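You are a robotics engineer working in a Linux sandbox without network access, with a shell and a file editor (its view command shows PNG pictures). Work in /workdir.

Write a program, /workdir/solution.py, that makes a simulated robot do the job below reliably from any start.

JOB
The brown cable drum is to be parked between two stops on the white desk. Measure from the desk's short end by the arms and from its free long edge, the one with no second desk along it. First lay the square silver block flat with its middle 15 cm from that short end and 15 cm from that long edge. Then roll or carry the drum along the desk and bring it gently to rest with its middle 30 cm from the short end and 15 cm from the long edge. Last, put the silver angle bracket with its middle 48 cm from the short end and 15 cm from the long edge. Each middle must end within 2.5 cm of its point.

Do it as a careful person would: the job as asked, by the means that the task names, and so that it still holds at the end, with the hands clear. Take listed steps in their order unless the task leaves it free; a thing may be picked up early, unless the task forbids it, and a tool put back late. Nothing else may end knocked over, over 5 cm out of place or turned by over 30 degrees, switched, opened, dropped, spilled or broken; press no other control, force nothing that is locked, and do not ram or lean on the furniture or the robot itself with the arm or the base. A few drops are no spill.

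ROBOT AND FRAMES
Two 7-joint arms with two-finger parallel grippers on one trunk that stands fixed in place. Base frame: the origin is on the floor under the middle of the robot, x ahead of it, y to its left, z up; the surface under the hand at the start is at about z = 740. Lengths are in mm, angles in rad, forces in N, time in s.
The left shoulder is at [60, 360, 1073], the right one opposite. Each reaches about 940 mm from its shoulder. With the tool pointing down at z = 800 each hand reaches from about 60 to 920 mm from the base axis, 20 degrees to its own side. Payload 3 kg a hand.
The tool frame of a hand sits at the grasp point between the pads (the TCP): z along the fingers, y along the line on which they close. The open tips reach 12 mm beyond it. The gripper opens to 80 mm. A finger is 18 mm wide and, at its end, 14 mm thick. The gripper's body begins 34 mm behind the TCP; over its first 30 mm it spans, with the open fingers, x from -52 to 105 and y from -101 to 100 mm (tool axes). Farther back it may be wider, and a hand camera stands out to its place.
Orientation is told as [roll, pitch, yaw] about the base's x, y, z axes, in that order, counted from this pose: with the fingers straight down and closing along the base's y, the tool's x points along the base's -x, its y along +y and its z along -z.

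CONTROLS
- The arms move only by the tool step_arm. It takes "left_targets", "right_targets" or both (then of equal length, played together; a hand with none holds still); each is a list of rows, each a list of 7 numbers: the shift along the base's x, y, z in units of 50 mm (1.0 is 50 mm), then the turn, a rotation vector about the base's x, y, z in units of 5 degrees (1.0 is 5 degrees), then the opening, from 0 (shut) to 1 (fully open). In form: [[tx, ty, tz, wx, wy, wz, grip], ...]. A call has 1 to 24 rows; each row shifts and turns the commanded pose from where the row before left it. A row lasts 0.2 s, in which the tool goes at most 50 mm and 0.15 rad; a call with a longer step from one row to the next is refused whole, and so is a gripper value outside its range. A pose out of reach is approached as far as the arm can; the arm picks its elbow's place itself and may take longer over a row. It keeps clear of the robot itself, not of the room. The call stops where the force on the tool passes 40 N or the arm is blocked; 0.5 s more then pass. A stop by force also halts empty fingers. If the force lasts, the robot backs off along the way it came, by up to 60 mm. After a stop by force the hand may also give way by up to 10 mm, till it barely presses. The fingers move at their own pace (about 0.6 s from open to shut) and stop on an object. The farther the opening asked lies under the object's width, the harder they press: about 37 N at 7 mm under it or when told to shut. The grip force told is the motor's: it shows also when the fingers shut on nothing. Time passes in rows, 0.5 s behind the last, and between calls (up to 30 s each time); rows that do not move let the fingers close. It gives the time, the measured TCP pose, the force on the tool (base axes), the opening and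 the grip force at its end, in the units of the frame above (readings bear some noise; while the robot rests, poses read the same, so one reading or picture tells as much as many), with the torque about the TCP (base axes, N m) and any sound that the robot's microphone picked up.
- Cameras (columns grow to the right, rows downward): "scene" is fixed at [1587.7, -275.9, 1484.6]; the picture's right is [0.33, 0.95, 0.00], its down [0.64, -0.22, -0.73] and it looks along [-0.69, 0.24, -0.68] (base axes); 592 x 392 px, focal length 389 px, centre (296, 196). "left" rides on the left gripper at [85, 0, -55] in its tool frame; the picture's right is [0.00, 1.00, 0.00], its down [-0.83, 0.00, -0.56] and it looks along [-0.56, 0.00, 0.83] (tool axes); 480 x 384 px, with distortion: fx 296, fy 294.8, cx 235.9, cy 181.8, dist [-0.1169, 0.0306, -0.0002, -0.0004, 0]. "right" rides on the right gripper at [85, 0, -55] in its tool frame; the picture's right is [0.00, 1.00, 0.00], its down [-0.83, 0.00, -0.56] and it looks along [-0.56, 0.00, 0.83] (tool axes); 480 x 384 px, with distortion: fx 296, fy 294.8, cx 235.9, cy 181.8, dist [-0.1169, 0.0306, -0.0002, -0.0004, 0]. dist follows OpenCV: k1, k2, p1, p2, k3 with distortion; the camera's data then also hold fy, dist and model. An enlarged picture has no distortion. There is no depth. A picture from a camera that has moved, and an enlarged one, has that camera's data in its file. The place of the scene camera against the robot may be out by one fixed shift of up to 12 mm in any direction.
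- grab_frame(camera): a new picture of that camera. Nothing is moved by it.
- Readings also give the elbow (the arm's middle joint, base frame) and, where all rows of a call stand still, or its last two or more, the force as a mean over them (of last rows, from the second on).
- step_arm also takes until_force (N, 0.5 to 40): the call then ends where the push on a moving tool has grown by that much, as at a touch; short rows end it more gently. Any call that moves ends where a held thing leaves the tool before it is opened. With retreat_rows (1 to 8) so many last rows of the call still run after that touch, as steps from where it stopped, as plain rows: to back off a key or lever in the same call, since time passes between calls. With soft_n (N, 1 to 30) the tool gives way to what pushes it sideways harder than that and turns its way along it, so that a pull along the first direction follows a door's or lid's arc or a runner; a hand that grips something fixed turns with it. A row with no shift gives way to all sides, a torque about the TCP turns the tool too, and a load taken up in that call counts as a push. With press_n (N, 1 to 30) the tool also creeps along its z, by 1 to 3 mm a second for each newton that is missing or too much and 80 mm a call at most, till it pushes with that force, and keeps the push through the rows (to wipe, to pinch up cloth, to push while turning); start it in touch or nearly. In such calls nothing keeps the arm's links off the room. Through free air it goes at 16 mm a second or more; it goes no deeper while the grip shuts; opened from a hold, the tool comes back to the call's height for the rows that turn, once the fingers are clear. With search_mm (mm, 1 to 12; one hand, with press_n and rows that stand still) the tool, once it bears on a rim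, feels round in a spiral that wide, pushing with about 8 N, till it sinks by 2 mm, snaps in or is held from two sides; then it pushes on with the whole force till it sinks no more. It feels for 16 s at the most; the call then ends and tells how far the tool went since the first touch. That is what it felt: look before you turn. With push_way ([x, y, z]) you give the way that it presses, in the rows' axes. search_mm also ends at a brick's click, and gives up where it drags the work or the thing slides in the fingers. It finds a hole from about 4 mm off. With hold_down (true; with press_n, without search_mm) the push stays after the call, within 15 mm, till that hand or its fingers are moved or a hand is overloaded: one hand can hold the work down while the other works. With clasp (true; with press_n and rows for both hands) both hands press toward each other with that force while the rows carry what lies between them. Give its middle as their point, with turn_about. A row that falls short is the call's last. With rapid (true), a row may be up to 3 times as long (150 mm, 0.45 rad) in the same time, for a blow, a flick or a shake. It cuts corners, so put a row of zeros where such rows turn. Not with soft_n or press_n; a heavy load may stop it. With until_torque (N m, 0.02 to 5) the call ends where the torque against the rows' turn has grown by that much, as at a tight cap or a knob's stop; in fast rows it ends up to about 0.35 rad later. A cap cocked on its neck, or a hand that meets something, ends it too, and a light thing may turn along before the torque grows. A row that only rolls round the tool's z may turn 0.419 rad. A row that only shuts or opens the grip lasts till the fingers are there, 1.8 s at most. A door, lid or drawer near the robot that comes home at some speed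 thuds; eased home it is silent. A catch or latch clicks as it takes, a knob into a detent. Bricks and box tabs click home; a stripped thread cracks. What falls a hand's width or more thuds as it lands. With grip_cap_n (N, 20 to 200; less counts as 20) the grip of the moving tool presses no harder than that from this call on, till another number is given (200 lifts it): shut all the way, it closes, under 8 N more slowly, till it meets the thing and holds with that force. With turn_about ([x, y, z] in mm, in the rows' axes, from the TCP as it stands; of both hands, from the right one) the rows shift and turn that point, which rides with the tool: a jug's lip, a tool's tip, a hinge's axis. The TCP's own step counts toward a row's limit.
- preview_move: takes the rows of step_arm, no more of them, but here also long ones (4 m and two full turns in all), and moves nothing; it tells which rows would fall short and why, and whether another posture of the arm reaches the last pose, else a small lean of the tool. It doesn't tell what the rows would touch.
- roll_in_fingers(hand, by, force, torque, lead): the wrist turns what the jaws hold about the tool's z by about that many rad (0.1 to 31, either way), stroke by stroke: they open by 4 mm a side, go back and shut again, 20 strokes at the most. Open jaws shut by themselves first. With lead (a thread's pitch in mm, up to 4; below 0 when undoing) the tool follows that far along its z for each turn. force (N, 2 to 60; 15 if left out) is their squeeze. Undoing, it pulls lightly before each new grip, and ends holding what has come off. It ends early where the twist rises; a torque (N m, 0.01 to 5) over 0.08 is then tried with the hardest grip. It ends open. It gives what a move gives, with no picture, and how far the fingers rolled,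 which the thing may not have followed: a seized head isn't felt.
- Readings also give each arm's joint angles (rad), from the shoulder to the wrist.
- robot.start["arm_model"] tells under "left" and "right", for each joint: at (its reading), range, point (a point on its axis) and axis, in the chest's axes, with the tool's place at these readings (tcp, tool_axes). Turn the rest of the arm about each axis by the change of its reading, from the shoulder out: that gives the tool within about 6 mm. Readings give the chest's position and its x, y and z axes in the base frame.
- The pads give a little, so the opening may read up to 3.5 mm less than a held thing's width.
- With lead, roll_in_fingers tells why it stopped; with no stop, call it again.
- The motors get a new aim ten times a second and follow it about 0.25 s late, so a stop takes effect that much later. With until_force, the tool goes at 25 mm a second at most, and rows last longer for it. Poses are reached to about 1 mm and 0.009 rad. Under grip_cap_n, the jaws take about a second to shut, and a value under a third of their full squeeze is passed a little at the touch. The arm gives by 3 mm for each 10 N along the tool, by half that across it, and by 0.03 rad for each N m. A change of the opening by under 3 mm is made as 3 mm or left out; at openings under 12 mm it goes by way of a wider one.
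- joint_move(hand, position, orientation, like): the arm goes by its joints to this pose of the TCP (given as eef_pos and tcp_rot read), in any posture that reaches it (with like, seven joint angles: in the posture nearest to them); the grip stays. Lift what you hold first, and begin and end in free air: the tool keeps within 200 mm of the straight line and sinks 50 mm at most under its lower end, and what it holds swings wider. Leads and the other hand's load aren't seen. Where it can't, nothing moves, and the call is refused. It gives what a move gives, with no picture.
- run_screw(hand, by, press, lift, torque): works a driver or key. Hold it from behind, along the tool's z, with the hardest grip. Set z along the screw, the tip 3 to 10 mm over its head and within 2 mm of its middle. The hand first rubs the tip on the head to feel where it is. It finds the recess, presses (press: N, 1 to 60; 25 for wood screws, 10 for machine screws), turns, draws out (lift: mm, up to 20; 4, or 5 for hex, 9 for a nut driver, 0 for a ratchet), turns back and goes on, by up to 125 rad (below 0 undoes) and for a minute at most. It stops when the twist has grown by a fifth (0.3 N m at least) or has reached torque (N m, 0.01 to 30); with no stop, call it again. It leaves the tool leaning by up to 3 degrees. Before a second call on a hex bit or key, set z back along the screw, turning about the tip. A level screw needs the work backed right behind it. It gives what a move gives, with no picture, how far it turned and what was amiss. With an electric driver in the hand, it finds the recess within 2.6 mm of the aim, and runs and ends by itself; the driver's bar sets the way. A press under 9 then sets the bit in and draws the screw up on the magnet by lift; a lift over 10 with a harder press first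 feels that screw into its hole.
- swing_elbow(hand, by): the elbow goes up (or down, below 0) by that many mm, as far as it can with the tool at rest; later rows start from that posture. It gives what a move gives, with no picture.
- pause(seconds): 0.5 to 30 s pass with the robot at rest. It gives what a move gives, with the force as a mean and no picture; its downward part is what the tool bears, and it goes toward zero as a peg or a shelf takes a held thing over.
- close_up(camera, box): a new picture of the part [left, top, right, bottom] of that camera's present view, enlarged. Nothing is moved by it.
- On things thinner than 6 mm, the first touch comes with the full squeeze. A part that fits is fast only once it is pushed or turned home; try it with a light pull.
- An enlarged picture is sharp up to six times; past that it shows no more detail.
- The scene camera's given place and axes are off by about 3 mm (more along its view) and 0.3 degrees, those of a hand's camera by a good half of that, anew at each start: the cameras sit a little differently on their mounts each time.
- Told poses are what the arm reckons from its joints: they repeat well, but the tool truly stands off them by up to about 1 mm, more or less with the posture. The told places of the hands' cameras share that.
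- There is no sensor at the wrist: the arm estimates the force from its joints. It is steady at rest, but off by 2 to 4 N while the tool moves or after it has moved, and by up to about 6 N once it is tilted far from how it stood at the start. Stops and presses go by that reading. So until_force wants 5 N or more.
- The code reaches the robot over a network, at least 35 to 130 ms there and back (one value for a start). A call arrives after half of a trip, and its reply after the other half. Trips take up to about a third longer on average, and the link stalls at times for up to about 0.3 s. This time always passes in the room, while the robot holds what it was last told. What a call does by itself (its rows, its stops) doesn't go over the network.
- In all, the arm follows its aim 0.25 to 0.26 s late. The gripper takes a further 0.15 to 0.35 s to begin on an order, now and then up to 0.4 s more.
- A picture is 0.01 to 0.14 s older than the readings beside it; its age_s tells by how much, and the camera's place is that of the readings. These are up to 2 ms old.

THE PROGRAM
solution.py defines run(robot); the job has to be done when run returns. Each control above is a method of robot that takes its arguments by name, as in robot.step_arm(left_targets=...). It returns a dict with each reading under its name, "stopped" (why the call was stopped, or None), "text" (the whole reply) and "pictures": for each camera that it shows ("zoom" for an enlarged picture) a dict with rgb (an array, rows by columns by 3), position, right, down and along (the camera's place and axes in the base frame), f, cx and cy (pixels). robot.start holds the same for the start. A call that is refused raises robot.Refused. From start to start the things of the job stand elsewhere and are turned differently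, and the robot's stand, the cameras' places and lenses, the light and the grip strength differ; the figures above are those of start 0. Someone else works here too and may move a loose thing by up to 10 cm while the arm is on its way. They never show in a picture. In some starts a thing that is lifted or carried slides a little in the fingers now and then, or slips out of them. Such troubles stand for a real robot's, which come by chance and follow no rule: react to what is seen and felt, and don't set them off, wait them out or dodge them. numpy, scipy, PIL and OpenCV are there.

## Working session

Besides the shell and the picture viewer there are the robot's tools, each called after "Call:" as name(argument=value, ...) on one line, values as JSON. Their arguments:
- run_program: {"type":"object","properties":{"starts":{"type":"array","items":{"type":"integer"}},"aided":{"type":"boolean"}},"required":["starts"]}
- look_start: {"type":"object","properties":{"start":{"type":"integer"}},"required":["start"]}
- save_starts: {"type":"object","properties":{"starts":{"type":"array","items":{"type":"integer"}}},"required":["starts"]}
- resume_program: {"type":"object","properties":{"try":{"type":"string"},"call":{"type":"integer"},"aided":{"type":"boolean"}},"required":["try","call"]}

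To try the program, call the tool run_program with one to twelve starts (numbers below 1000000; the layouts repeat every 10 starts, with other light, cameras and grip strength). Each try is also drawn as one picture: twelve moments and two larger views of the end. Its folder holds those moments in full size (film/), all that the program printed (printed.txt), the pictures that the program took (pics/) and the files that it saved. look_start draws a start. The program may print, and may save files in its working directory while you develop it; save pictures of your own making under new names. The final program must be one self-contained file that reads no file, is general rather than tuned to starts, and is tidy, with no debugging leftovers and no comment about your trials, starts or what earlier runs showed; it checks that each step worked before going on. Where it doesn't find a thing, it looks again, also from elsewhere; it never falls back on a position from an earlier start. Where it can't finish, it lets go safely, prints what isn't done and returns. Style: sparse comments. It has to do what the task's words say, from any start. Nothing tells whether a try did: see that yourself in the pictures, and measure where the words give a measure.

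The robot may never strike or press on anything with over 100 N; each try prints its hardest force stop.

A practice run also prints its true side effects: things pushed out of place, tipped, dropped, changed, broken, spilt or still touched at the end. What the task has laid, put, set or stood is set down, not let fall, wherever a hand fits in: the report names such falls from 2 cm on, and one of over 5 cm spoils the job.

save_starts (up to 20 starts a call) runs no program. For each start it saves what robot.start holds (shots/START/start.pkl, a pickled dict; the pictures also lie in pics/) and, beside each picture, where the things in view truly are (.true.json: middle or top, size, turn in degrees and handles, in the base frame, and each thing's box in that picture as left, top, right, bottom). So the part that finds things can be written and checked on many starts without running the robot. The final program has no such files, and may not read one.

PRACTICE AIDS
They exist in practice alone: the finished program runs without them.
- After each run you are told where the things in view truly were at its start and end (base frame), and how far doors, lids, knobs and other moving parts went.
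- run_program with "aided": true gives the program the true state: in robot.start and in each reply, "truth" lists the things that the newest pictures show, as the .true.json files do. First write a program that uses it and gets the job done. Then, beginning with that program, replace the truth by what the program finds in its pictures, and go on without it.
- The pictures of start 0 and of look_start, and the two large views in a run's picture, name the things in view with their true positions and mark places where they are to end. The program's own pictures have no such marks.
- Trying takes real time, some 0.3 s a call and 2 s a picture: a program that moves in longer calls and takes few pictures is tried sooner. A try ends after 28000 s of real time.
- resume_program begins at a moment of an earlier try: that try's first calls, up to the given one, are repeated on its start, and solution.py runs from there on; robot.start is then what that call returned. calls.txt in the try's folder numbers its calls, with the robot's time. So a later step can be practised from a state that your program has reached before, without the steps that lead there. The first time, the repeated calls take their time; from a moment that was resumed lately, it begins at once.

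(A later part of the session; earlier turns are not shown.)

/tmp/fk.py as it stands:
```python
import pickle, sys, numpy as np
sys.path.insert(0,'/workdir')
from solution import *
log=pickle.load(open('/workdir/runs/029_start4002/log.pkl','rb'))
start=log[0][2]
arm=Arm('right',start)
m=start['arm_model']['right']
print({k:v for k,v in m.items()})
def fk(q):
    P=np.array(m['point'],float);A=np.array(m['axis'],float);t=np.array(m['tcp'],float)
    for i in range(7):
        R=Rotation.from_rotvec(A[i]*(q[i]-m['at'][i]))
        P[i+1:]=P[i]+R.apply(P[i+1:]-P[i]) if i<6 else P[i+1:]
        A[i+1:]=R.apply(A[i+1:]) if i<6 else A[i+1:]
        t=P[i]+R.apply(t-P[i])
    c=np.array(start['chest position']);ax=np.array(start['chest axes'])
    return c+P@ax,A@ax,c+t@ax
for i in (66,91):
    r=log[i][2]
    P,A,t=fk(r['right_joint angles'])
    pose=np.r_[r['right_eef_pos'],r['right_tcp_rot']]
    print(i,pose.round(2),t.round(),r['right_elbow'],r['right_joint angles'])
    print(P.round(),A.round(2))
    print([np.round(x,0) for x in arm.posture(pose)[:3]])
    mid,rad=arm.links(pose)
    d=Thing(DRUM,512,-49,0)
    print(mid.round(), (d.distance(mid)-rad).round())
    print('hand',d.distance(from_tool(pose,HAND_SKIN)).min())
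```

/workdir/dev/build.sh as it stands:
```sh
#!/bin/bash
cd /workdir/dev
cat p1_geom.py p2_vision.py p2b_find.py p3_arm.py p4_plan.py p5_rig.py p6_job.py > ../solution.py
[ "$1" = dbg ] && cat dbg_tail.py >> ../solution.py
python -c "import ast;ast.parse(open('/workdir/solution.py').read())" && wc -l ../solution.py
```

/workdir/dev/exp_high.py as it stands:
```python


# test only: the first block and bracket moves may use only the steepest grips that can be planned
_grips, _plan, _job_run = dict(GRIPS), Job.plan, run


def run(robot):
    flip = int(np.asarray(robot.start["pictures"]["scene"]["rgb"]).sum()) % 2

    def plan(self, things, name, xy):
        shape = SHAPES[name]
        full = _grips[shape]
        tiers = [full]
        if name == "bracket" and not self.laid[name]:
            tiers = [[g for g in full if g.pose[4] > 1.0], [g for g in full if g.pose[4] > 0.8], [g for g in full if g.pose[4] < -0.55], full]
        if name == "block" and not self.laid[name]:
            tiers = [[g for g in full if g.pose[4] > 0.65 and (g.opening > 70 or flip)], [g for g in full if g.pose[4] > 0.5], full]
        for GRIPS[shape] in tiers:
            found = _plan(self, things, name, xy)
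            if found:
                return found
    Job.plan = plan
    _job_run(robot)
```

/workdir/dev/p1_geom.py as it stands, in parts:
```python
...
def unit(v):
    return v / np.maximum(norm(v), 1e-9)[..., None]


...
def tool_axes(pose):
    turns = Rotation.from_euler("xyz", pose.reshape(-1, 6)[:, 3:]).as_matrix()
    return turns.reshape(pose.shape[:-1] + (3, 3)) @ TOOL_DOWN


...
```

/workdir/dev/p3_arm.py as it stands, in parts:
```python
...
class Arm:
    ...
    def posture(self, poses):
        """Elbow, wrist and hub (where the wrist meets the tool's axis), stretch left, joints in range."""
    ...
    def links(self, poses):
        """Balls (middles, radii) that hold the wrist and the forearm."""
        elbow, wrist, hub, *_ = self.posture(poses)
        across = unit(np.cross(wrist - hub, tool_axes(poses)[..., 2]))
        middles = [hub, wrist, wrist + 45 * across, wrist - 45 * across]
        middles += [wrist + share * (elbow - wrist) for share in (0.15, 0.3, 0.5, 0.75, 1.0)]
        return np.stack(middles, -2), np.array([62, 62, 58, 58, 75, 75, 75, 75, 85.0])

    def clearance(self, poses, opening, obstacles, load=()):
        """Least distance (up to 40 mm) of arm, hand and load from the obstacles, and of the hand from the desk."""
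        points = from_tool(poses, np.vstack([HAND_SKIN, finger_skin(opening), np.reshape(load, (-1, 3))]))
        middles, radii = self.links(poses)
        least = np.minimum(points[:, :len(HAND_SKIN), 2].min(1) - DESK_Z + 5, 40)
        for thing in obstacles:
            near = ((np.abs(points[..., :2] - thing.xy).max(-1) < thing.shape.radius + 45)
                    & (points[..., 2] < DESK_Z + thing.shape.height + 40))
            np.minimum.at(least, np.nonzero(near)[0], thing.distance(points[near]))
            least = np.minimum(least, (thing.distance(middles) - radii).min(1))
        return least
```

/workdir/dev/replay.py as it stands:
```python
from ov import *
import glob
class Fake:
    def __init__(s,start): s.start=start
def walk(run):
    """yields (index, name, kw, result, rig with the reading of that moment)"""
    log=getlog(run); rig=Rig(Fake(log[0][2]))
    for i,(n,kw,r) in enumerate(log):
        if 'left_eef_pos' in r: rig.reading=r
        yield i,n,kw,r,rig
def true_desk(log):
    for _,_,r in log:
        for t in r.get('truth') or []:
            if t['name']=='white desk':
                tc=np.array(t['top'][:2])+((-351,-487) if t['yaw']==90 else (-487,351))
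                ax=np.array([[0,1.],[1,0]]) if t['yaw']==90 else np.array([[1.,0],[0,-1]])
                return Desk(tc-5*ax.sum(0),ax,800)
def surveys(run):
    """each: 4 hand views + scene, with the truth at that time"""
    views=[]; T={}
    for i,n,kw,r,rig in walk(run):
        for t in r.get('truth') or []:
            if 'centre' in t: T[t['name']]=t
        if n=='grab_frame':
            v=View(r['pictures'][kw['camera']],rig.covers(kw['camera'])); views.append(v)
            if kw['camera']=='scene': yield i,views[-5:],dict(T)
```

View /tmp/arms.png

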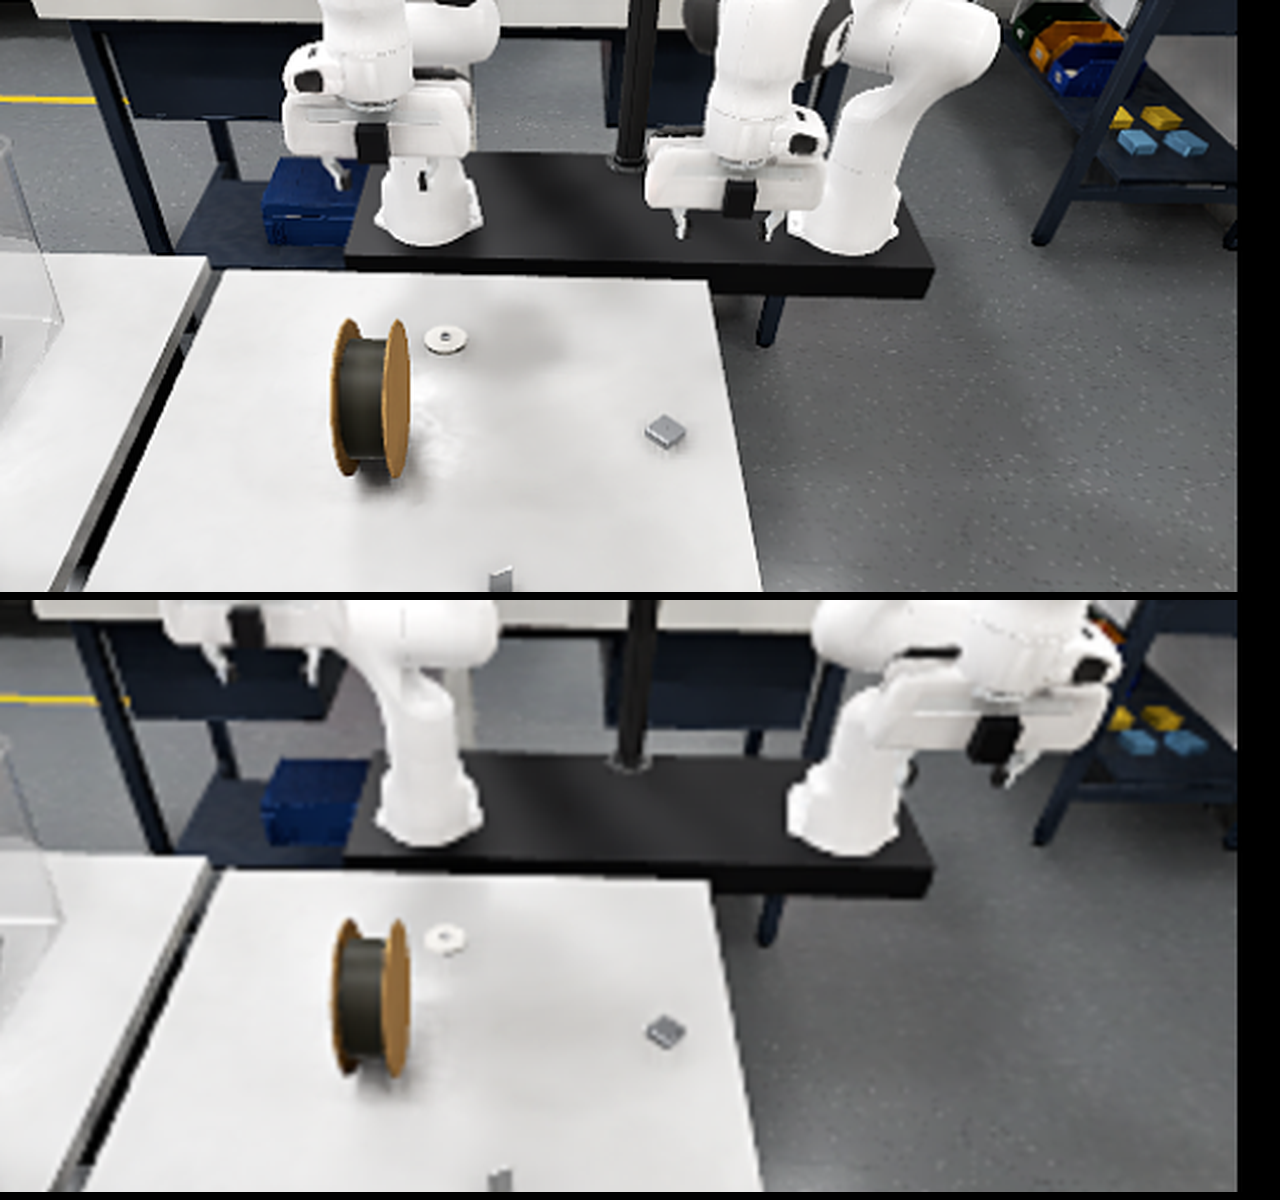

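```bash
cd /workdir/dev; python - <<'E'
s=open('p3_arm.py').read()
old=s[s.index('        """Balls (middles, radii)'):s.index('    def clearance')]
new='''        """Balls (middles, radii) that hold the wrist and the forearm, which bulges to the robot's inner side."""
        elbow, wrist, hub, *_ = self.posture(poses)
        inward = self.side * unit(np.cross(wrist - hub, tool_axes(poses)[..., 2]))
        balls = [(0, 0, 62), (0, -45, 58), (0, 82, 58), (0.2, 75, 52), (0.4, 60, 52),
                 (0.15, 0, 75), (0.3, 0, 75), (0.5, 0, 75), (0.75, 0, 75), (1, 0, 85)]
        middles = [wrist + share * (elbow - wrist) + offset * inward for share, offset, _ in balls]
        return np.stack([hub] + middles, -2), np.array([62.0] + [radius for *_, radius in balls])

'''
open('p3_arm.py','w').write(s.replace(old,new))
E
./build.sh; python /tmp/fk.py | grep -A1 "1143.\]\] \|1114.\]\] "; cat t_tr2.py | head -50; cat t_cov.py | head -50
```

```text
1312 ../solution.py
 [ 351. -229. 1143.]] [ 94.  65. 113. -10. -10.  32.  39.  44.  74. 136. 203.]
hand 59.89071152731583
--
 [ 358. -233. 1114.]] [101.  64. 111.  -8. -21.  16.  32.  32.  58. 116. 181.]
hand 68.53451599468076
import sys,pickle,numpy as np
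for run in sys.argv[2:]:
    log=pickle.load(open(f'/workdir/runs/{run}/log.pkl','rb')); last=None; print(run)
    for i,(n,kw,r) in enumerate(log):
        for t in r.get('truth') or []:
            if sys.argv[1] in t['name']:
                key=(t['centre'],t['yaw'],t.get('tilt'),t.get('foot_top_z'))
                if key!=last: print('  ',i,n,r.get('clock'),*key)
                last=key
from ov import *
from replay import Fake,true_desk
log=getlog('014_start58'); job=Job(Fake(log[0][2])); arms=list(job.rig.arms.values())
def maxx(shape,grips,y,yaw):
    xs=np.arange(780,981,10.0); best=0
    for grip,arm in itertools.product(grips,arms):
        if arm.side*y<-1: continue
        p=grip.on(np.array([0,y,DESK_Z]),np.array([yaw]))[0]; p[5]=wrap(p[5])
        todo=xs[xs>best]
        if not len(todo): break
        ps=np.tile(p,(len(todo),1)); ps[:,0]+=todo
        ps=np.vstack([ps+(0,0,0,0,0,k*2*np.pi) for k in (-1,0,1)]); ok=arm.room(ps)>0
        if ok.any():
            c=access_costs(arm,ps[ok],grip.opening,[])
            if np.isfinite(c).any(): best=max(best,np.tile(todo,3)[ok][np.isfinite(c)].max())
    return int(best)
def table(shape,grips,yaws,ys=(0,-100)):
    for y in ys: print('  y',y,[maxx(shape,grips,y,np.radians(a)) for a in yaws],flush=True)
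if __name__=='__main__':
    print('bracket');table(BRACKET,GRIPS[BRACKET],range(0,360,20))
    print('block');table(BLOCK,GRIPS[BLOCK],range(0,90,20))
    print('drum');table(DRUM,GRIPS[DRUM],(0,90))
```

```bash
cd /workdir/dev; cat t_rand.py; nproc
```

```text
from ov import *
from replay import Fake,true_desk
import time
mode,seed0,n=sys.argv[1],int(sys.argv[2]),int(sys.argv[3])
RUNS=['014_start50','014_start51','014_start52','014_start53','014_start54','014_start55','014_start56','014_start57','014_start58','014_start49']
L=[]
for run in RUNS:
    log=getlog(run); T={}
    for _,_,r in log:
        for t in r.get('truth') or []: T.setdefault(t['name'],t)
    th={k:t for t in true_things({'truth':T.values()}) for k,s in SHAPES.items() if s is t.shape}
    L.append((log[0][2],true_desk(log),th,[Thing(OTHER,*T['nylon gear']['centre'][:2])]))
def free(t,others,desk,gap=2):
    return desk.holds(t.xy,45) and all(o.distance(t.skin()).min()>gap for o in others)
for seed in range(seed0,seed0+n):
    rng=np.random.default_rng(seed); start,desk,th,cl=L[seed%10]; th=dict(th)
    for name in (['block'] if mode=='block' else [rng.choice(list(th))] if mode=='any' else list(th)):
        for _ in range(200):
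            t=th[name]; d=rng.uniform(40,100)*heading(rng.uniform(0,7)) if mode!='all' else rng.normal(0,90,2)
            t=replace(t,x=t.x+d[0],y=t.y+d[1],yaw=t.yaw+(rng.normal(0,0.2) if mode!='all' or name=='drum' else rng.uniform(0,7)))
            if free(t,[o for k,o in th.items() if k!=name]+cl,desk): th[name]=t; break
    job=Job(Fake(start)); job.desk,job.things,job.clutter=desk,dict(th),cl
    line=[]; t0=time.time()
    try:
        for _ in range(8):
            steps=job.open_steps()
            if not steps: break
            name,plan=job.next_move(steps); job.things[name]=plan.target
            line.append(f"{name[:2]}{'' if job.miss(name)<1 else '*'}{plan.cost:.0f}")
        else: line.append('LOOP')
    except Trouble as e: line.append('FAIL '+str(e)[30:45]+' '+str({k:(*t.xy.round().tolist(),round(np.degrees(t.yaw))) for k,t in th.items()}))
    print(seed,*line,f'{time.time()-t0:.0f}s',flush=True)
2
```

```bash
cd /workdir/dev; export OMP_NUM_THREADS=1 OPENBLAS_NUM_THREADS=1; (timeout 520 python t_rand.py any 0 60 > /tmp/r_any.txt 2>&1 &) ; timeout 520 python t_rand.py block 100 60 > /tmp/r_block.txt 2>&1; sleep 5; paste /tmp/r_any.txt /tmp/r_block.txt | column -t -s$'\t' | cut -c1-220
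```

```text
bash: column: command not found
```

```bash
paste /tmp/r_any.txt /tmp/r_block.txt | cut -c1-260
```

```text
0 bl0 dr1 br0 1s	100 bl0 dr1 br0 1s
1 bl0 dr2 br0 2s	101 bl0 dr1 br0 2s
2 bl0 dr0 br4 1s	102 bl0 dr0 br2 1s
3 bl0 dr3 br1 2s	103 bl0 dr3 br1 2s
4 bl1 dr0 br4 1s	104 bl4 dr0 br2 3s
5 bl7 dr1 br1 3s	105 bl5 dr1 br1 5s
6 bl2 dr2 br0 2s	106 FAIL the block to it {'block': (897.0, -50.0, -50), 'drum': (853.0, 101.0, 90), 'bracket': (747.0, 328.0, 55)} 36s
7 bl0 dr1 br0 2s	107 bl0 dr1 br0 1s
8 bl0 dr0 br2 2s	108 bl0 dr0 br3 2s
9 bl0 dr0 br2 3s	109 bl1 dr0 br2 3s
10 bl0 dr1 br0 1s	110 bl0 dr1 br0 1s
11 bl0 dr1 br0 2s	111 bl6 dr1 br0 3s
12 bl0 dr0 br2 1s	112 bl0 dr0 br2 1s
13 bl0 dr3 br1 2s	113 bl0 dr3 br1 2s
14 bl2 dr0 br2 2s	114 bl3 dr0 br2 2s
15 bl7 dr1 br1 3s	115 bl3 dr1 br1 2s
16 bl1 dr5 br0 3s	116 bl4 dr3 br0 3s
17 bl0 dr1 br0 1s	117 dr*1 bl1 dr1 br0 22s
18 bl0 dr0 br2 2s	118 dr*1 bl0 dr1 br3 32s
19 bl0 dr0 br2 5s	119 bl0 dr0 br2 3s
20 bl0 dr1 br0 1s	120 bl0 dr1 br0 1s
21 bl0 dr1 br0 2s	121 bl2 dr1 br0 3s
22 bl0 dr0 br4 1s	122 bl0 dr0 br2 1s
23 bl1 dr3 br1 2s	123 bl1 dr3 br1 2s
24 bl5 dr0 br2 3s	124 dr*0 bl0 dr0 br2 27s
25 dr*0 bl2 dr3 br1 23s	125 bl2 dr1 br1 2s
26 bl1 dr3 br1 2s	126 bl7 dr3 br0 3s
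27 dr*1 bl0 dr1 br0 18s	127 bl4 dr1 br0 2s
28 bl0 dr1 br3 2s	128 bl0 dr0 br3 2s
29 bl6 dr0 br2 5s	129 bl0 dr0 br2 3s
30 bl0 dr1 br0 2s	130 bl0 dr1 br0 1s
31 bl4 dr0 br0 2s	131 bl0 dr1 br0 1s
32 bl0 dr0 br1 2s	132 bl0 dr0 br2 1s
33 bl0 dr3 br1 2s	133 bl0 dr3 br1 2s
34 bl0 dr0 br2 2s	134 bl0 dr0 br2 2s
35 dr*2 bl1 dr2 br1 71s	135 bl7 dr1 br1 12s
36 bl1 dr11 br0 3s	136 bl5 dr3 br0 3s
37 dr*1 bl0 dr1 br0 16s	137 bl2 dr1 br0 2s
38 bl0 dr0 br3 2s	138 bl3 dr0 br3 2s
39 bl0 dr0 br2 2s	139 bl0 dr0 br2 3s
40 bl0 dr1 br0 1s	140 bl0 dr1 br0 1s
41 bl0 dr2 br0 2s	141 bl7 dr1 br0 2s
42 bl0 dr0 br2 1s	142 bl0 dr0 br2 1s
43 bl0 dr10 br1 3s	143 bl0 dr3 br1 2s
44 bl1 dr0 br4 1s	144 dr*0 bl0 dr0 br2 25s
45 bl7 dr1 br1 3s	145 bl1 dr1 br1 2s
46 bl1 dr2 br0 2s	146 bl0 dr3 br0 2s
47 bl0 dr1 br0 1s	147 bl0 dr1 br0 1s
48 bl0 dr0 br3 2s	148 bl0 dr0 br3 2s
49 bl0 dr0 br2 3s	149 bl0 dr0 br2 3s
50 bl0 dr1 br0 1s	150 bl0 dr1 br0 1s
51 bl0 dr2 br0 2s	151 bl0 dr1 br0 2s
52 bl0 dr0 br1 2s	152 bl0 dr0 br2 1s
53 bl0 dr3 br0 2s	153 bl0 dr3 br1 2s
54 dr*0 bl0 dr0 br2 22s	154 bl4 dr0 br2 3s
55 bl7 dr1 br1 3s	155 bl3 dr1 br1 7s
56 bl1 dr4 br0 2s	156 bl8 dr3 br0 3s
57 bl0 dr1 br0 2s	157 bl1 dr1 br0 2s
58 bl1 dr0 br3 2s	158 bl3 dr0 br3 2s
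59 bl0 dr0 br3 2s	159 bl1 dr0 br2 3s
```

```bash
cd /workdir/dev; ./build.sh dbg; cat exp_high.py >> ../solution.py; tail -3 ../solution.py
```

```text
1369 ../solution.py
                return found
    Job.plan = plan
    _job_run(robot)
```

Call:
run_program(starts=[4002,4022,4024,4028,4029,4021], aided=true)

```text
start 4002: the program ran to its end; ended at 138 s after 84 calls; force stops 0; side effects: none; picture: runs/030_start4002/film.png
truly, at the start (base frame, mm): motor mount block middle [571.0, 15.0, 748.0], turned 46.0 degrees; white desk top [700.0, -250.0, 740.0], turned 0.0 degrees; cable drum middle [617.0, -363.0, 838.0], turned 0.0 degrees; angle bracket middle [861.0, -183.0, 765.0], turned -62.0 degrees; nylon gear middle [383.0, -300.0, 747.0], turned 0.0 degrees
truly, at the end (base frame, mm): motor mount block middle [366.0, -49.0, 748.0], turned 105.0 degrees; white desk top [700.0, -250.0, 740.0], turned 0.0 degrees; cable drum middle [515.0, -49.0, 838.0], turned 0.0 degrees; angle bracket middle [688.0, -47.0, 765.0], turned 23.0 degrees; nylon gear middle [383.0, -300.0, 747.0], turned 0.0 degrees
The block stands 1 mm from its point.
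The drum stands 1 mm from its point.
The bracket stands 5 mm from its point.
Done.

start 4022: the program ran to its end; ended at 243 s after 150 calls; force stops 0; side effects: none; picture: runs/030_start4022/film.png
truly, at the start (base frame, mm): motor mount block middle [571.0, 15.0, 748.0], turned 46.0 degrees; white desk top [700.0, -250.0, 740.0], turned 0.0 degrees; cable drum middle [617.0, -363.0, 838.0], turned 0.0 degrees; angle bracket middle [861.0, -183.0, 765.0], turned -62.0 degrees; nylon gear middle [383.0, -300.0, 747.0], turned 0.0 degrees
truly, at the end (base frame, mm): motor mount block middle [362.0, -51.0, 748.0], turned 75.0 degrees; white desk top [700.0, -250.0, 740.0], turned 0.0 degrees; cable drum middle [517.0, -50.0, 838.0], turned 0.0 degrees; angle bracket middle [691.0, -51.0, 765.0], turned 30.0 degrees; nylon gear middle [383.0, -300.0, 747.0], turned 0.0 degrees
Looking again: a move was stopped (stopped in row 3 (right hand): the held thing left the tool; the commanded pose is now the measured one).
Looking again: a move was stopped (stopped in row 3 (right hand): the held thing left the tool; the commanded pose is now the measured one).
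The block stands 2 mm from its point.
The drum stands 3 mm from its point.
The bracket stands 5 mm from its point.
Done.

start 4024: the program ran to its end; ended at 185 s after 98 calls; force stops 0; side effects: none; picture: runs/030_start4024/film.png
truly, at the start (base frame, mm): motor mount block middle [456.0, -18.0, 748.0], turned -159.0 degrees; white desk top [700.0, -200.0, 740.0], turned 0.0 degrees; cable drum middle [642.0, -28.0, 838.0], turned 0.0 degrees; angle bracket middle [779.0, 115.0, 765.0], turned 62.0 degrees; nylon gear middle [450.0, -185.0, 747.0], turned 0.0 degrees
truly, at the end (base frame, mm): motor mount block middle [367.0, 11.0, 748.0], turned 165.0 degrees; white desk top [700.0, -200.0, 740.0], turned 0.0 degrees; cable drum middle [520.0, 6.0, 838.0], turned 1.0 degrees; angle bracket middle [695.0, 5.0, 765.0], turned -180.0 degrees
Looking again: the block is no longer where it was.
The block stands 5 mm from its point.
The drum stands 4 mm from its point.
The bracket stands 1 mm from its point.
Done.

start 4028: the program ran to its end; ended at 205 s after 122 calls; force stops 0; side effects: none; picture: runs/030_start4028/film.png
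truly, at the start (base frame, mm): motor mount block middle [539.0, -56.0, 748.0], turned -100.0 degrees; white desk top [700.0, -200.0, 740.0], turned 0.0 degrees; cable drum middle [750.0, -64.0, 838.0], turned 0.0 degrees; angle bracket middle [756.0, 20.0, 765.0], turned 126.0 degrees; nylon gear middle [360.0, -250.0, 747.0], turned 0.0 degrees
truly, at the end (base frame, mm): motor mount block middle [363.0, -1.0, 748.0], turned -105.0 degrees; white desk top [700.0, -200.0, 740.0], turned 0.0 degrees; cable drum middle [515.0, 0.0, 838.0], turned -1.0 degrees; angle bracket middle [693.0, -1.0, 765.0], turned 59.0 degrees
The block stands 3 mm from its point.
Looking again: the drum has slid in the fingers.
The drum stands 1 mm from its point.
The bracket stands 2 mm from its point.
Done.

start 4029: the program ran to its end; ended at 196 s after 119 calls; force stops 0; side effects: none; picture: runs/030_start4029/film.png
truly, at the start (base frame, mm): motor mount block middle [580.0, -188.0, 748.0], turned -170.0 degrees; white desk top [700.0, -150.0, 740.0], turned 0.0 degrees; cable drum middle [828.0, -380.0, 838.0], turned 0.0 degrees; angle bracket middle [650.0, -109.0, 765.0], turned 64.0 degrees; nylon gear middle [450.0, -338.0, 747.0], turned 0.0 degrees
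truly, at the end (base frame, mm): motor mount block middle [364.0, 55.0, 748.0], turned -90.0 degrees; white desk top [700.0, -150.0, 740.0], turned 0.0 degrees; cable drum middle [517.0, 54.0, 838.0], turned 0.0 degrees; angle bracket middle [690.0, 57.0, 765.0], turned 120.0 degrees; nylon gear middle [450.0, -338.0, 747.0], turned 0.0 degrees
Looking again: a move was stopped (stopped in row 3 (right hand): the held thing left the tool; the commanded pose is now the measured one).
The block stands 1 mm from its point.
The drum stands 3 mm from its point.
The bracket stands 1 mm from its point.
Done.

start 4021: the program ran to its end; ended at 147 s after 86 calls; force stops 0; side effects: none; picture: runs/030_start4021/film.png
truly, at the start (base frame, mm): motor mount block middle [693.0, -136.0, 748.0], turned -47.0 degrees; white desk top [900.0, 0.0, 740.0], turned 90.0 degrees; cable drum middle [725.0, 66.0, 838.0], turned 90.0 degrees; angle bracket middle [670.0, 335.0, 765.0], turned -46.0 degrees
truly, at the end (base frame, mm): motor mount block middle [697.0, -335.0, 748.0], turned -105.0 degrees; white desk top [900.0, 0.0, 740.0], turned 90.0 degrees; cable drum middle [694.0, -187.0, 838.0], turned 90.0 degrees; angle bracket middle [697.0, -8.0, 765.0], turned -103.0 degrees
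The block stands 4 mm from its point.
The drum stands 2 mm from its point.
The bracket stands 1 mm from its point.
Done.
```

```bash
cd /workdir; for r in 4022 4029; do echo == $r; grep -n -B5 -A2 "left the tool;" runs/030_start$r/notes.txt | grep -v ">>>" | cut -c1-230; grep PLAN runs/030_start$r/notes.txt | cut -c1-200; done; cd dev; python t_tr2.py block 030_start4022 030_start4029
```

```text
== 4022
46-[27] close_up {'camera': 'right', 'box': [67, 54, 427, 342]}
47-    fit motor mount block n=1 reach=30 at [571.0, 15.0] -> [571.2, 14.4] yaw=46 score=0.85 err=[0.2, -0.6] dyaw=0.1 z=748.0 tilt=0
48-[28] t=41.7 right n=2 [605, -4, 800] [0, 40, -29] F=[-1.0, -0.1, -0.7] w=80.1 g=0.1 q=[0.1, 1.0, 0.4, 1.4, 0.2, 1.3, 0.9]  stop=None
49-[29] t=44.6 right n=6 [575, 13, 758] [0, 40, -29] F=[-1.0, -0.7, -0.2] w=80.1 g=0.0 q=[0.1, 1.0, 0.4, 1.4, 0.2, 1.2, 0.8] 10 stop=None
50-[30] t=46.6 right n=4 [575, 13, 758] [0, 40, -29] F=[-0.9, -0.8, -0.2] w=39.5 g=23.7 q=[0.1, 1.0, 0.4, 1.4, 0.2, 1.2, 0.8]  stop=None
51:[31] t=48.0 right n=3 [574, 12, 782] [0, 40, -29] F=[-0.5, 0.4, -0.3] w=29.7 g=0.0 q=[0.1, 1.0, 0.5, 1.5, 0.2, 1.2, 0.9]  stop=stopped in row 3 (right hand): the held thing left the tool; the commanded pose is now the measured 
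53-[32] t=49.8 right n=6 [605, -5, 824] [0, 40, -29] F=[0.4, 0.3, 1.1] w=0.0 g=18.9 q=[0.1, 1.0, 0.4, 1.4, 0.2, 1.3, 0.9]  stop=None
54-[33] t=51.8 right n=4 [605, -5, 825] [0, 40, -29] F=[0.7, 0.9, 0.9] w=77.8 g=0.2 q=[0.1, 1.0, 0.4, 1.4, 0.2, 1.3, 0.9]  stop=None
--
95-[57] close_up {'camera': 'right', 'box': [66, 52, 423, 338]}
96-    fit motor mount block n=1 reach=30 at [567.0, 12.0] -> [567.5, 12.4] yaw=54 score=0.88 err=[0.5, -0.6] dyaw=-0.6 z=748.0 tilt=0
97-[58] t=86.6 right n=2 [605, -1, 799] [0, 40, -21] F=[-0.4, -2.1, 0.3] w=77.8 g=0.1 q=[0.1, 1.1, 0.5, 1.3, 0.1, 1.4, 0.8]  stop=None
98-[59] t=89.5 right n=6 [571, 10, 758] [0, 40, -20] F=[0.2, 0.0, -0.4] w=77.8 g=0.1 q=[0.1, 1.1, 0.5, 1.4, 0.1, 1.2, 0.8] 10 stop=None
99-[60] t=91.5 right n=4 [571, 10, 758] [0, 40, -20] F=[0.1, 0.6, -0.5] w=39.5 g=24.0 q=[0.1, 1.1, 0.5, 1.4, 0.1, 1.2, 0.8]  stop=None
100:[61] t=92.8 right n=3 [571, 11, 783] [0, 40, -21] F=[-0.3, -1.2, -0.1] w=0.0 g=18.4 q=[0.1, 1.0, 0.5, 1.4, 0.1, 1.3, 0.8]  stop=stopped in row 3 (right hand): the held thing left the tool; the commanded pose is now the measure
102-[62] t=94.6 right n=6 [603, -2, 824] [0, 40, -21] F=[0.4, -1.8, -1.1] w=0.0 g=18.5 q=[0.1, 1.0, 0.5, 1.3, 0.1, 1.4, 0.8]  stop=None
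103-[63] t=96.8 right n=4 [604, -2, 824] [0, 40, -21] F=[0.5, -1.7, -1.2] w=78.4 g=0.1 q=[0.1, 1.0, 0.5, 1.3, 0.1, 1.4, 0.8]  stop=None
  PLAN block right open=78 pick=[570.0, 11.0, 757.0] [0.0, 40.0, -30.0] place=[365.0, -49.0, 757.0] [0.0, 40.0, 15.0] via=[] cost=7.8 clutter=[[375.0, -300.0]] corner=[208.1, 107.5] yaw=-0.1
  PLAN block right open=78 pick=[570.0, 9.0, 757.0] [0.0, 40.0, -20.0] place=[365.0, -49.0, 757.0] [0.0, 40.0, 15.0] via=[] cost=7.8 clutter=[[380.0, -295.0]] corner=[208.1, 107.5] yaw=-0.1
  PLAN block right open=78 pick=[565.0, 8.0, 757.0] [0.0, 40.0, -36.0] place=[365.0, -51.0, 757.0] [0.0, 40.0, -15.0] via=[] cost=7.7 clutter=[[375.0, -295.0]] corner=[208.1, 107.5] yaw=-0.1
  PLAN drum right open=80 pick=[617.0, -364.0, 909.0] [0.0, 0.0, 0.0] place=[512.0, -50.0, 909.0] [0.0, 0.0, -0.0] via=[] cost=0.0 clutter=[[375.0, -295.0]] corner=[208.1, 107.5] yaw=-0.1
  PLAN bracket right open=56 pick=[841.0, -196.0, 779.0] [0.0, -35.0, 29.0] place=[703.0, -71.0, 779.0] [0.0, -35.0, 120.0] via=[] cost=7.0 clutter=[[375.0, -295.0]] corner=[208.1, 107.5] yaw=-0.1
== 4029
44-[26] close_up {'camera': 'right', 'box': [61, 46, 420, 333]}
45-    fit motor mount block n=1 reach=30 at [581.0, -186.0] -> [580.8, -186.6] yaw=10 score=0.72 err=[0.8, 1.4] dyaw=0.5 z=748.0 tilt=0
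46-[27] t=37.0 right n=2 [588, -225, 800] [0, 40, -79] F=[-0.4, 1.1, 0.2] w=66.0 g=0.0 q=[-0.1, 0.6, 0.2, 2.1, 0.9, 0.8, 0.7]  stop=None
47-[28] t=39.9 right n=6 [582, -190, 757] [0, 40, -80] F=[1.3, -0.5, 0.0] w=66.0 g=0.1 q=[-0.1, 0.7, 0.3, 2.1, 0.9, 0.7, 0.7] 10 stop=None
48-[29] t=41.6 right n=4 [582, -191, 757] [0, 40, -80] F=[1.4, -0.5, -0.1] w=39.6 g=27.8 q=[-0.1, 0.7, 0.3, 2.1, 0.9, 0.7, 0.7]  stop=None
49:[30] t=42.8 right n=3 [582, -191, 782] [0, 40, -80] F=[0.5, -0.6, -0.8] w=0.0 g=19.4 q=[-0.1, 0.6, 0.3, 2.1, 0.9, 0.7, 0.7]  stop=stopped in row 3 (right hand): the held thing left the tool; the commanded pose is now the measur
51-[31] t=44.6 right n=6 [588, -225, 824] [0, 40, -80] F=[1.1, -0.7, -0.5] w=0.0 g=19.6 q=[-0.1, 0.5, 0.2, 2.1, 0.9, 0.8, 0.8]  stop=None
52-[32] t=46.7 right n=4 [588, -225, 824] [0, 40, -80] F=[0.9, -0.6, -0.6] w=66.0 g=0.0 q=[-0.1, 0.5, 0.2, 2.1, 0.9, 0.8, 0.8]  stop=None
  PLAN block right open=66 pick=[580.0, -191.0, 757.0] [0.0, 40.0, -79.0] place=[366.0, 55.0, 757.0] [0.0, 40.0, -0.0] via=[[366.0, 55.0, 782.0]] cost=5.3 clutter=[[445.0, -330.0]] corner=[209.0, 213.
  PLAN block right open=66 pick=[580.0, -190.0, 757.0] [0.0, 40.0, -81.0] place=[366.0, 55.0, 757.0] [0.0, 40.0, -0.0] via=[[366.0, 55.0, 782.0]] cost=5.3 clutter=[[469.0, -336.0]] corner=[209.0, 213.
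  PLAN drum right open=80 pick=[827.0, -381.0, 909.0] [0.0, 0.0, 0.0] place=[512.0, 55.0, 909.0] [0.0, 0.0, -0.0] via=[[511.0, -155.0, 934.0]] cost=0.2 clutter=[[469.0, -336.0]] corner=[209.0, 213.0] 
  PLAN bracket right open=36 pick=[670.0, -119.0, 779.0] [0.0, -35.0, 63.0] place=[713.0, 65.0, 779.0] [0.0, -35.0, 120.0] via=[[712.0, -5.0, 804.0]] cost=7.0 clutter=[[469.0, -336.0]] corner=[209.0, 
030_start4022
   0 start 0.0 [571.0, 15.0, 748.0] 46.0 0 [740.0, 756.0]
   30 step_arm 46.6 [570.0, 15.0, 748.0] 62.0 0 [740.0, 756.0]
   31 step_arm 48.0 [567.0, 13.0, 748.0] 55.0 0 [740.0, 756.0]
   60 step_arm 91.5 [566.0, 12.0, 748.0] 70.0 0 [740.0, 756.0]
   61 step_arm 92.8 [566.0, 13.0, 748.0] 70.0 0 [740.0, 756.0]
   93 step_arm 142.8 [566.0, 12.0, 748.0] 55.0 0 [740.0, 756.0]
   94 step_arm 144.0 [566.0, 12.0, 773.0] 55.0 0 [765.0, 781.0]
   95 step_arm 146.6 [465.0, -19.0, 773.0] 65.0 0 [765.0, 781.0]
   96 step_arm 149.5 [362.0, -50.0, 774.0] 75.0 0 [766.0, 782.0]
   97 step_arm 152.5 [362.0, -51.0, 748.0] 75.0 0 [740.0, 756.0]
030_start4029
   0 start 0.0 [580.0, -188.0, 748.0] -170.0 0 [740.0, 756.0]
   29 step_arm 41.6 [581.0, -188.0, 748.0] -169.0 0 [740.0, 756.0]
   30 step_arm 42.8 [580.0, -188.0, 748.0] -170.0 0 [740.0, 756.0]
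   57 step_arm 80.8 [579.0, -188.0, 748.0] -170.0 0 [740.0, 756.0]
   58 step_arm 82.0 [580.0, -188.0, 773.0] -170.0 0 [765.0, 781.0]
   59 step_arm 85.7 [473.0, -66.0, 773.0] -170.0 0 [765.0, 781.0]
   60 step_arm 89.5 [365.0, 57.0, 773.0] -170.0 0 [765.0, 781.0]
   62 step_arm 95.6 [364.0, 56.0, 773.0] -130.0 0 [765.0, 781.0]
   63 step_arm 100.6 [363.0, 55.0, 773.0] -90.0 1 [765.0, 781.0]
   64 step_arm 103.5 [364.0, 55.0, 748.0] -90.0 1 [740.0, 756.0]
   65 step_arm 105.4 [364.0, 55.0, 748.0] -90.0 0 [740.0, 756.0]
```

```bash
cd /workdir/dev; cat p2_vision.py p2b_find.py
```

```text
# ---------------------------------------------------------------- pictures

class Camera:
    def __init__(self, picture):
        self.eye = np.array(picture["position"], float)
        self.axes = np.array([picture["right"], picture["down"], picture["along"]], float)
        self.focal = np.array([picture["f"], picture.get("fy", picture["f"])], float)
        self.centre = np.array([picture["cx"], picture["cy"]], float)
        self.k1, self.k2 = picture.get("dist", (0, 0))[:2]
        self.size = np.array(np.shape(picture["rgb"])[1::-1])

    def _stretch(self, xy):
        r2 = np.minimum(dot(xy, xy), 2.0)[..., None]
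        return 1 + self.k1 * r2 + self.k2 * r2 ** 2

    def pixels(self, local):
        xy = local[..., :2] / np.maximum(local[..., 2:], 1.0)
        return xy * self._stretch(xy) * self.focal + self.centre

    def project(self, points):
        return self.pixels((points - self.eye) @ self.axes.T)

    def on_plane(self, pixels, z=DESK_Z):
        xy = seen = (pixels - self.centre) / self.focal
        for _ in range(8):
            xy = seen / self._stretch(xy)
        ray = xy @ self.axes[:2] + self.axes[2]
        return self.eye + ray * (z - self.eye[2]) / np.minimum(ray[..., 2:], -1e-3)

    def px_per_mm(self, point):
        return self.focal[0] / max((point - self.eye) @ self.axes[2], 30.0)

    def doubt(self, point):
        """How far the camera's small misalignment may shift a point along the desk."""
        way = self.eye - point
        return 0.012 * dot(way, way) / max(way[2], 1.0)

    def outline(self, points, grow=0):
        """Mask of the pixels that the hull of these points covers."""
        mask = np.zeros(self.size[::-1], np.uint8)
        points = points[(points - self.eye) @ self.axes[2] > 10]
        if len(points) > 2:
            hull = cv2.convexHull(np.clip(self.project(points), -2e4, 2e4).astype(np.int32))
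            cv2.fillConvexPoly(mask, hull, 1)
            cv2.polylines(mask, [hull], True, 1, 1 + 2 * int(grow))
        return mask > 0

    def uncovered(self, covers):
        free = np.zeros(self.size[::-1], bool)
        free[2:-2, 2:-2] = True
        for points in covers:
            free &= ~self.outline(points, grow=4)
        return free

    def share_shown(self, points, covers):
        free = sample(self.uncovered(covers).astype(np.float32), self.project(points))
        return np.mean(free * ((points - self.eye) @ self.axes[2] > 30))


def sample(image, pixels):
    flat = pixels.reshape(-1, pixels.shape[-2], 2).astype(np.float32)
    values = [cv2.remap(image, flat[i:i + 30000], None, cv2.INTER_LINEAR) for i in range(0, len(flat), 30000)]
    return np.concatenate(values).reshape(pixels.shape[:-1] + image.shape[2:])


def blur(image, sigma):
    return cv2.GaussianBlur(image, (0, 0), sigma)


def gradient(image, sigma):
    smooth = blur(image, sigma)
    return np.dstack([cv2.Sobel(smooth, cv2.CV_32F, 1, 0), cv2.Sobel(smooth, cv2.CV_32F, 0, 1)]) / 8


def thin_edges(image):
    """Crispness of the edges along their crests, and the direction towards the higher side."""
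    slope = gradient(image, 1.0)
    size, way = norm(slope), unit(slope)
    here = np.dstack(np.meshgrid(np.arange(size.shape[1]), np.arange(size.shape[0])))
    crest = (size >= sample(size, here + way)) & (size > sample(size, here - way))
    return crest * np.maximum(size - norm(gradient(image, 4.0)), 0), way


class View(Camera):
    """A picture, with what is in the way (`covers`, clouds of points) masked out."""

    def __init__(self, picture, covers):
        super().__init__(picture)
        self.rgb = np.asarray(picture["rgb"], np.float32)
        self.free = self.uncovered(covers)
        self.grey = np.log(self.rgb.mean(2) + 20)
        smooth = blur(self.rgb, 1.0)
        self.tint = (smooth[..., 0] - smooth[..., 2]) / (smooth.sum(2) + 40)
        self._fields = {}

    def brown(self, least=0.14):
        return (self.tint - np.clip(np.median(self.tint), -0.04, 0.04) > least) & self.free

    def edges_on_plane(self, least, z=DESK_Z, mask=True):
        """Edge pixels laid on a level plane: places, normals to the bright side, lengths, crispness."""
        crisp, way = thin_edges(self.grey)
        keep = (crisp > least) & self.free & mask
        pixels, way = np.argwhere(keep)[:, ::-1].astype(float), way[keep]
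        place = self.on_plane(pixels, z)[:, :2]
        run = self.on_plane(pixels + way[:, ::-1] * (1, -1), z)[:, :2] - place
        normal = unit(run[:, ::-1] * (1, -1))
        normal *= np.sign(dot(normal, self.on_plane(pixels + way, z)[:, :2] - place))[:, None]
        return place, normal, norm(run), crisp[keep]

    def edge_field(self, channel, sigma):
        """Edges as doubled-angle vectors, spread by sigma; a clean line peaks at 1."""
        if channel not in self._fields:
            if channel == "brown":
                image, floor = self.rgb[..., 0] - self.rgb[..., 2], 2.5
            else:
                image, floor = self.grey, 0.008
            crisp, way = thin_edges(image)
            floor = max(floor, 2.5 * np.median(crisp[crisp > 0]))
            weight = self.free * crisp ** 2 / (crisp ** 2 + floor ** 2)
            self._fields[channel] = (weight[..., None] * doubled(way)).astype(np.float32)
        return blur(self._fields[channel], sigma) * np.float32(sigma * np.sqrt(2 * np.pi))


def doubled(way):
    x, y = way[..., 0], way[..., 1]
    return np.stack([x * x - y * y, 2 * x * y], -1)


# ---------------------------------------------------------------- fitting shapes to edges

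def edge_scores(view, shape, places, yaws, slack):
    """Share of the shape's edges found within `slack` mm, for each yaw and place."""
    feet = np.c_[places, np.full(len(places), DESK_Z)]
    middle = feet.mean(0)
    field = view.edge_field(shape.channel, max(0.8, slack * view.px_per_mm(middle + shape.height / 2 * UP)))
    field = np.dstack([field, view.free.astype(np.float32)])
    scores = []
    for yaw in yaws:
        weight = shape.shown(turned(view.eye - middle, -yaw))
        points, tangents = (turned(v[weight > 0], yaw) for v in (shape.points, shape.tangents))
        run = view.project(middle + points + tangents) - view.project(middle + points)
        weight = weight[weight > 0] * norm(run)
        found = sample(field, view.project(feet[:, None] + points))
        match = np.clip(-dot(found[..., :2], doubled(unit(run))), 0, 1) * found[..., 2]
        scores.append(match @ weight / np.maximum(found[..., 2] @ weight, 0.6 * weight.sum() + 1e-6))
    return np.array(scores)


def fit_shape(views, shape, xy, reach):
    """The best place for the shape within `reach` of xy, from coarse to fine."""
    def search(around, offsets, yaws, slack, keep):
        places = around + grid(offsets, offsets)
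        scores = np.mean([edge_scores(view, shape, places, yaws, slack) for view in views], 0)
        cube = scores.reshape(len(yaws), len(offsets), len(offsets))
        peaks = np.flatnonzero(cube == ndimage.maximum_filter(cube, 3, mode=("wrap", "nearest", "nearest")))
        best = peaks[np.argsort(-scores.flat[peaks])[:keep]]
        return [Thing(shape, *places[i % len(places)], yaws[i // len(places)], scores.flat[i]) for i in best]

    step, turn = shape.search_step, np.radians(7.5)
    yaws, fits = np.arange(0, shape.period - 1e-6, turn), []
    for fit in search(np.asarray(xy), np.arange(-reach, reach + step / 2, step), yaws, 0.7 * step, 4):
        for scale in (0.4, 0.15):
            steps = np.arange(-3, 4) * scale
            fit, = search(fit.xy, steps * step, fit.yaw + steps * turn, (0.2 + 0.5 * scale) * step, 1)
        fits.append(fit)
    best = max(fits, key=lambda fit: fit.score)
    return replace(best, doubt=np.mean([view.doubt(best.middle) for view in views]))


# ---------------------------------------------------------------- finding the desk and what is on it

@dataclass(frozen=True)
class Desk:
    corner: np.ndarray
    axes: np.ndarray  # rows: away from the short end, away from the free long edge
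    width: float

    def point(self, measures):
        return self.corner + np.asarray(measures, float) @ self.axes

    def measures(self, xy):
        return (xy - self.corner) @ self.axes.T

    def holds(self, xy, margin):
        at = self.measures(xy)
        return (at.min(-1) > margin) & (at[..., 1] < self.width - margin)

    @property
    def yaw(self):
        return np.arctan2(*self.axes[0, ::-1])


def desk_rims(views):
    """Places and inward normals of the edges between white and dark, laid on the desk's plane."""
    places, normals, eyes = [], [], []
    for view in views:
        light, dark = (f(blur(view.grey, 0.8), np.ones((9, 9))) for f in (cv2.dilate, cv2.erode))
        white = np.percentile(view.grey[view.free], 97)
        coloured = cv2.dilate(np.abs(view.tint - np.median(view.tint)), np.ones((9, 9))) > 0.13
        place, normal, length, _ = view.edges_on_plane(
            0.025, mask=(light - dark > 0.45) & (light > white - 0.6) & ~coloured)
        near = (length < 12) & (norm(place) < 1900)
        places.append(place[near])
        normals.append(normal[near])
        eyes.append(np.tile(view.eye[:2], (near.sum(), 1)))
    return np.vstack(places), np.vstack(normals), np.vstack(eyes)


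def covered_length(positions):
    return 10.0 * len(np.unique(positions // 10))


def rim_lines(places, normals):
    """Straight rims in the four directions of the furniture: (inward normal, offset, its points)."""
    def counts(yaw):
        near = places[normals @ heading(yaw) > 0.97]
        return np.histogram(near @ heading(yaw), 800, (-2000, 2000))[0].astype(float)

    quarters = np.arange(4) * np.pi / 2
    yaw = max(np.radians(np.arange(0, 90, 0.5)), key=lambda a: sum(np.sum(counts(a + q) ** 2) for q in quarters))
    lines = []
    for quarter in quarters:
        normal, count = heading(yaw + quarter), ndimage.gaussian_filter1d(counts(yaw + quarter), 1.0)
        for peak in np.flatnonzero((count == ndimage.maximum_filter1d(count, 9)) & (count > 5)):
            offset = 5.0 * peak - 1997.5
            on = (normals @ normal > 0.95) & (np.abs(places @ normal - offset) < 11)
            lines.append((normal, offset, places[on]))
    return lines


def drop_beyond(views, corner, along, inward):
    """How much darker it is beyond an edge than inside it (about 0 at a second desk); nan if unseen."""
    drops = []
    for view in views:
        levels = []
        for side in (1, -1):
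            at = corner + grid(np.arange(40, 450, 15), side * np.arange(50, 150, 10)) @ np.array([along, inward])
            pixels = view.project(np.c_[at, np.full(len(at), DESK_Z)])
            seen = sample(view.free.astype(np.float32), pixels) > 0.99
            if seen.sum() > 20:
                levels.append(np.median(sample(view.grey, pixels)[seen]))
        if len(levels) == 2:
            drops.append(levels[0] - levels[1])
    return np.median(drops) if drops else np.nan


def find_desk(views, scene):
    """The corner with floor beyond both edges; its long edge is the one that faces the far rim."""
    places, normals, _ = desk_rims(views)
    lines = rim_lines(places, normals)
    best, best_score = None, 150.0
    for (long_n, long_d, long_at), (end_n, end_d, end_at) in itertools.permutations(lines, 2):
        if abs(long_n @ end_n) > 0.1:
            continue
        corner = long_n * long_d + end_n * end_d
        runs = (long_at - corner) @ end_n, (end_at - corner) @ long_n
        near = min(covered_length(run[(run > 0) & (run < 450)]) for run in runs)
        if (near < 150 or not drop_beyond(views + [scene], corner, end_n, long_n) > 0.25
                or drop_beyond(views + [scene], corner, long_n, end_n) < 0.25):
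            continue
        facing = [(covered_length((at - corner) @ end_n), -offset - long_d) for normal, offset, at in lines
                  if normal @ long_n < -0.9 and 500 < -offset - long_d < 1000]
        far_length, width = max(facing, default=(0, 800))
        score = near * (1 + (covered_length(runs[0][runs[0] > 0]) + far_length) / 1000) - 0.1 * norm(corner)
        if score > best_score:
            best, best_score = Desk(corner, np.array([end_n, long_n]), width), score
    return best


def refine_desk(desk, views):
    """Refit both edges from the pictures taken above the desk, which cannot show its sides."""
    places, normals, eyes = desk_rims(views)
    for band in (20, 5):
        at, rows, offsets = desk.measures(places), [], []
        for edge in (0, 1):
            run = at[:, 1 - edge]
            on = ((normals @ desk.axes[edge] > 0.95) & (np.abs(at[:, edge]) < band) & (run > 10) & (run < 650)
                  & (desk.measures(eyes)[:, edge] > 0))
            if covered_length(run[on]) < 150:
                return None
            rows.append(np.c_[np.tile(np.eye(2)[edge], (on.sum(), 1)), run[on] * (2 * edge - 1)])
            offsets.append(at[on, edge])
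        *shift, turn = np.linalg.lstsq(np.vstack(rows), np.concatenate(offsets), rcond=None)[0]
        spin = np.array([[np.cos(turn), np.sin(turn)], [-np.sin(turn), np.cos(turn)]])
        desk = Desk(desk.point(shift), spin @ desk.axes, desk.width)
    return desk


def find_drum(view, desk):
    """Fit the drum to what is brown over the desk."""
    pixels = np.argwhere(ndimage.binary_opening(view.brown()))[:, ::-1].astype(float)
    over = view.on_plane(pixels, DESK_Z + DRUM.radius)
    over = over[desk.holds(over[:, :2], -100) & (norm(over[:, :2]) < 1250)]
    if len(over) < 150:
        return None
    return fit_shape([view], DRUM, np.median(over[:, :2], 0), 105)


def edge_clusters(view, desk, mask):
    """Places on the desk where crisp edges of several directions gather, with their strength."""
    plain = cv2.erode((np.abs(view.tint - np.median(view.tint)) < 0.2).astype(np.uint8), np.ones((7, 7))) > 0
    place, normal, length, crisp = view.edges_on_plane(0.008, DESK_Z + 10, mask & plain)
    on = desk.holds(place, 12) & (norm(place) < 1150) & (length < 8)
    weight = (length * np.minimum(crisp / 0.03, 1))[on]
    at, cell = desk.measures(place[on]), 5.0
    total, *sides = (ndimage.gaussian_filter(np.histogram2d(*at.T, 280, [(0, 280 * cell)] * 2, weights=w)[0], 3.5)
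                     for w in (weight, *(weight * doubled(normal[on]).T)))
    strength = (total - np.hypot(*sides)) * 2 * np.pi * 3.5 ** 2
    peaks = np.argwhere((strength == ndimage.maximum_filter(strength, 13)) & (strength > 8))
    return [(desk.point((peak + 0.5) * cell), strength[tuple(peak)]) for peak in peaks]


def find_spots(views, desk, drum):
    """Where small things may lie, likeliest first: (place, strength in the best view, support from all views)."""
    masks = [view.free & ~view.outline(drum.skin(), 3 + 8 * view.px_per_mm(drum.middle)) if drum else view.free
             for view in views]
    clusters = [edge_clusters(view, desk, mask) for view, mask in zip(views, masks)]
    spots = []
    for xy, best in sorted(itertools.chain(*clusters), key=lambda cluster: -cluster[1]):
        if best > 30 and all(norm(xy - spot[0]) > 45 for spot in spots):
            votes = []
            for view, mask, found in zip(views, masks, clusters):
                vote = max([strength for at, strength in found if norm(at - xy) < 45], default=0)
                if sample(mask.astype(np.float32), view.project(Thing(OTHER, *xy).skin())).mean() > 0.9 or vote > 30:
                    votes.append(vote)
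            spots.append((xy, best, sum(votes) / (len(votes) + 1)))  # a glint shows in one view only
    return sorted(spots, key=lambda spot: -spot[2])[:8]
```

```bash
cd /workdir/dev; ./build.sh dbg
```

```text
1369 ../solution.py
```

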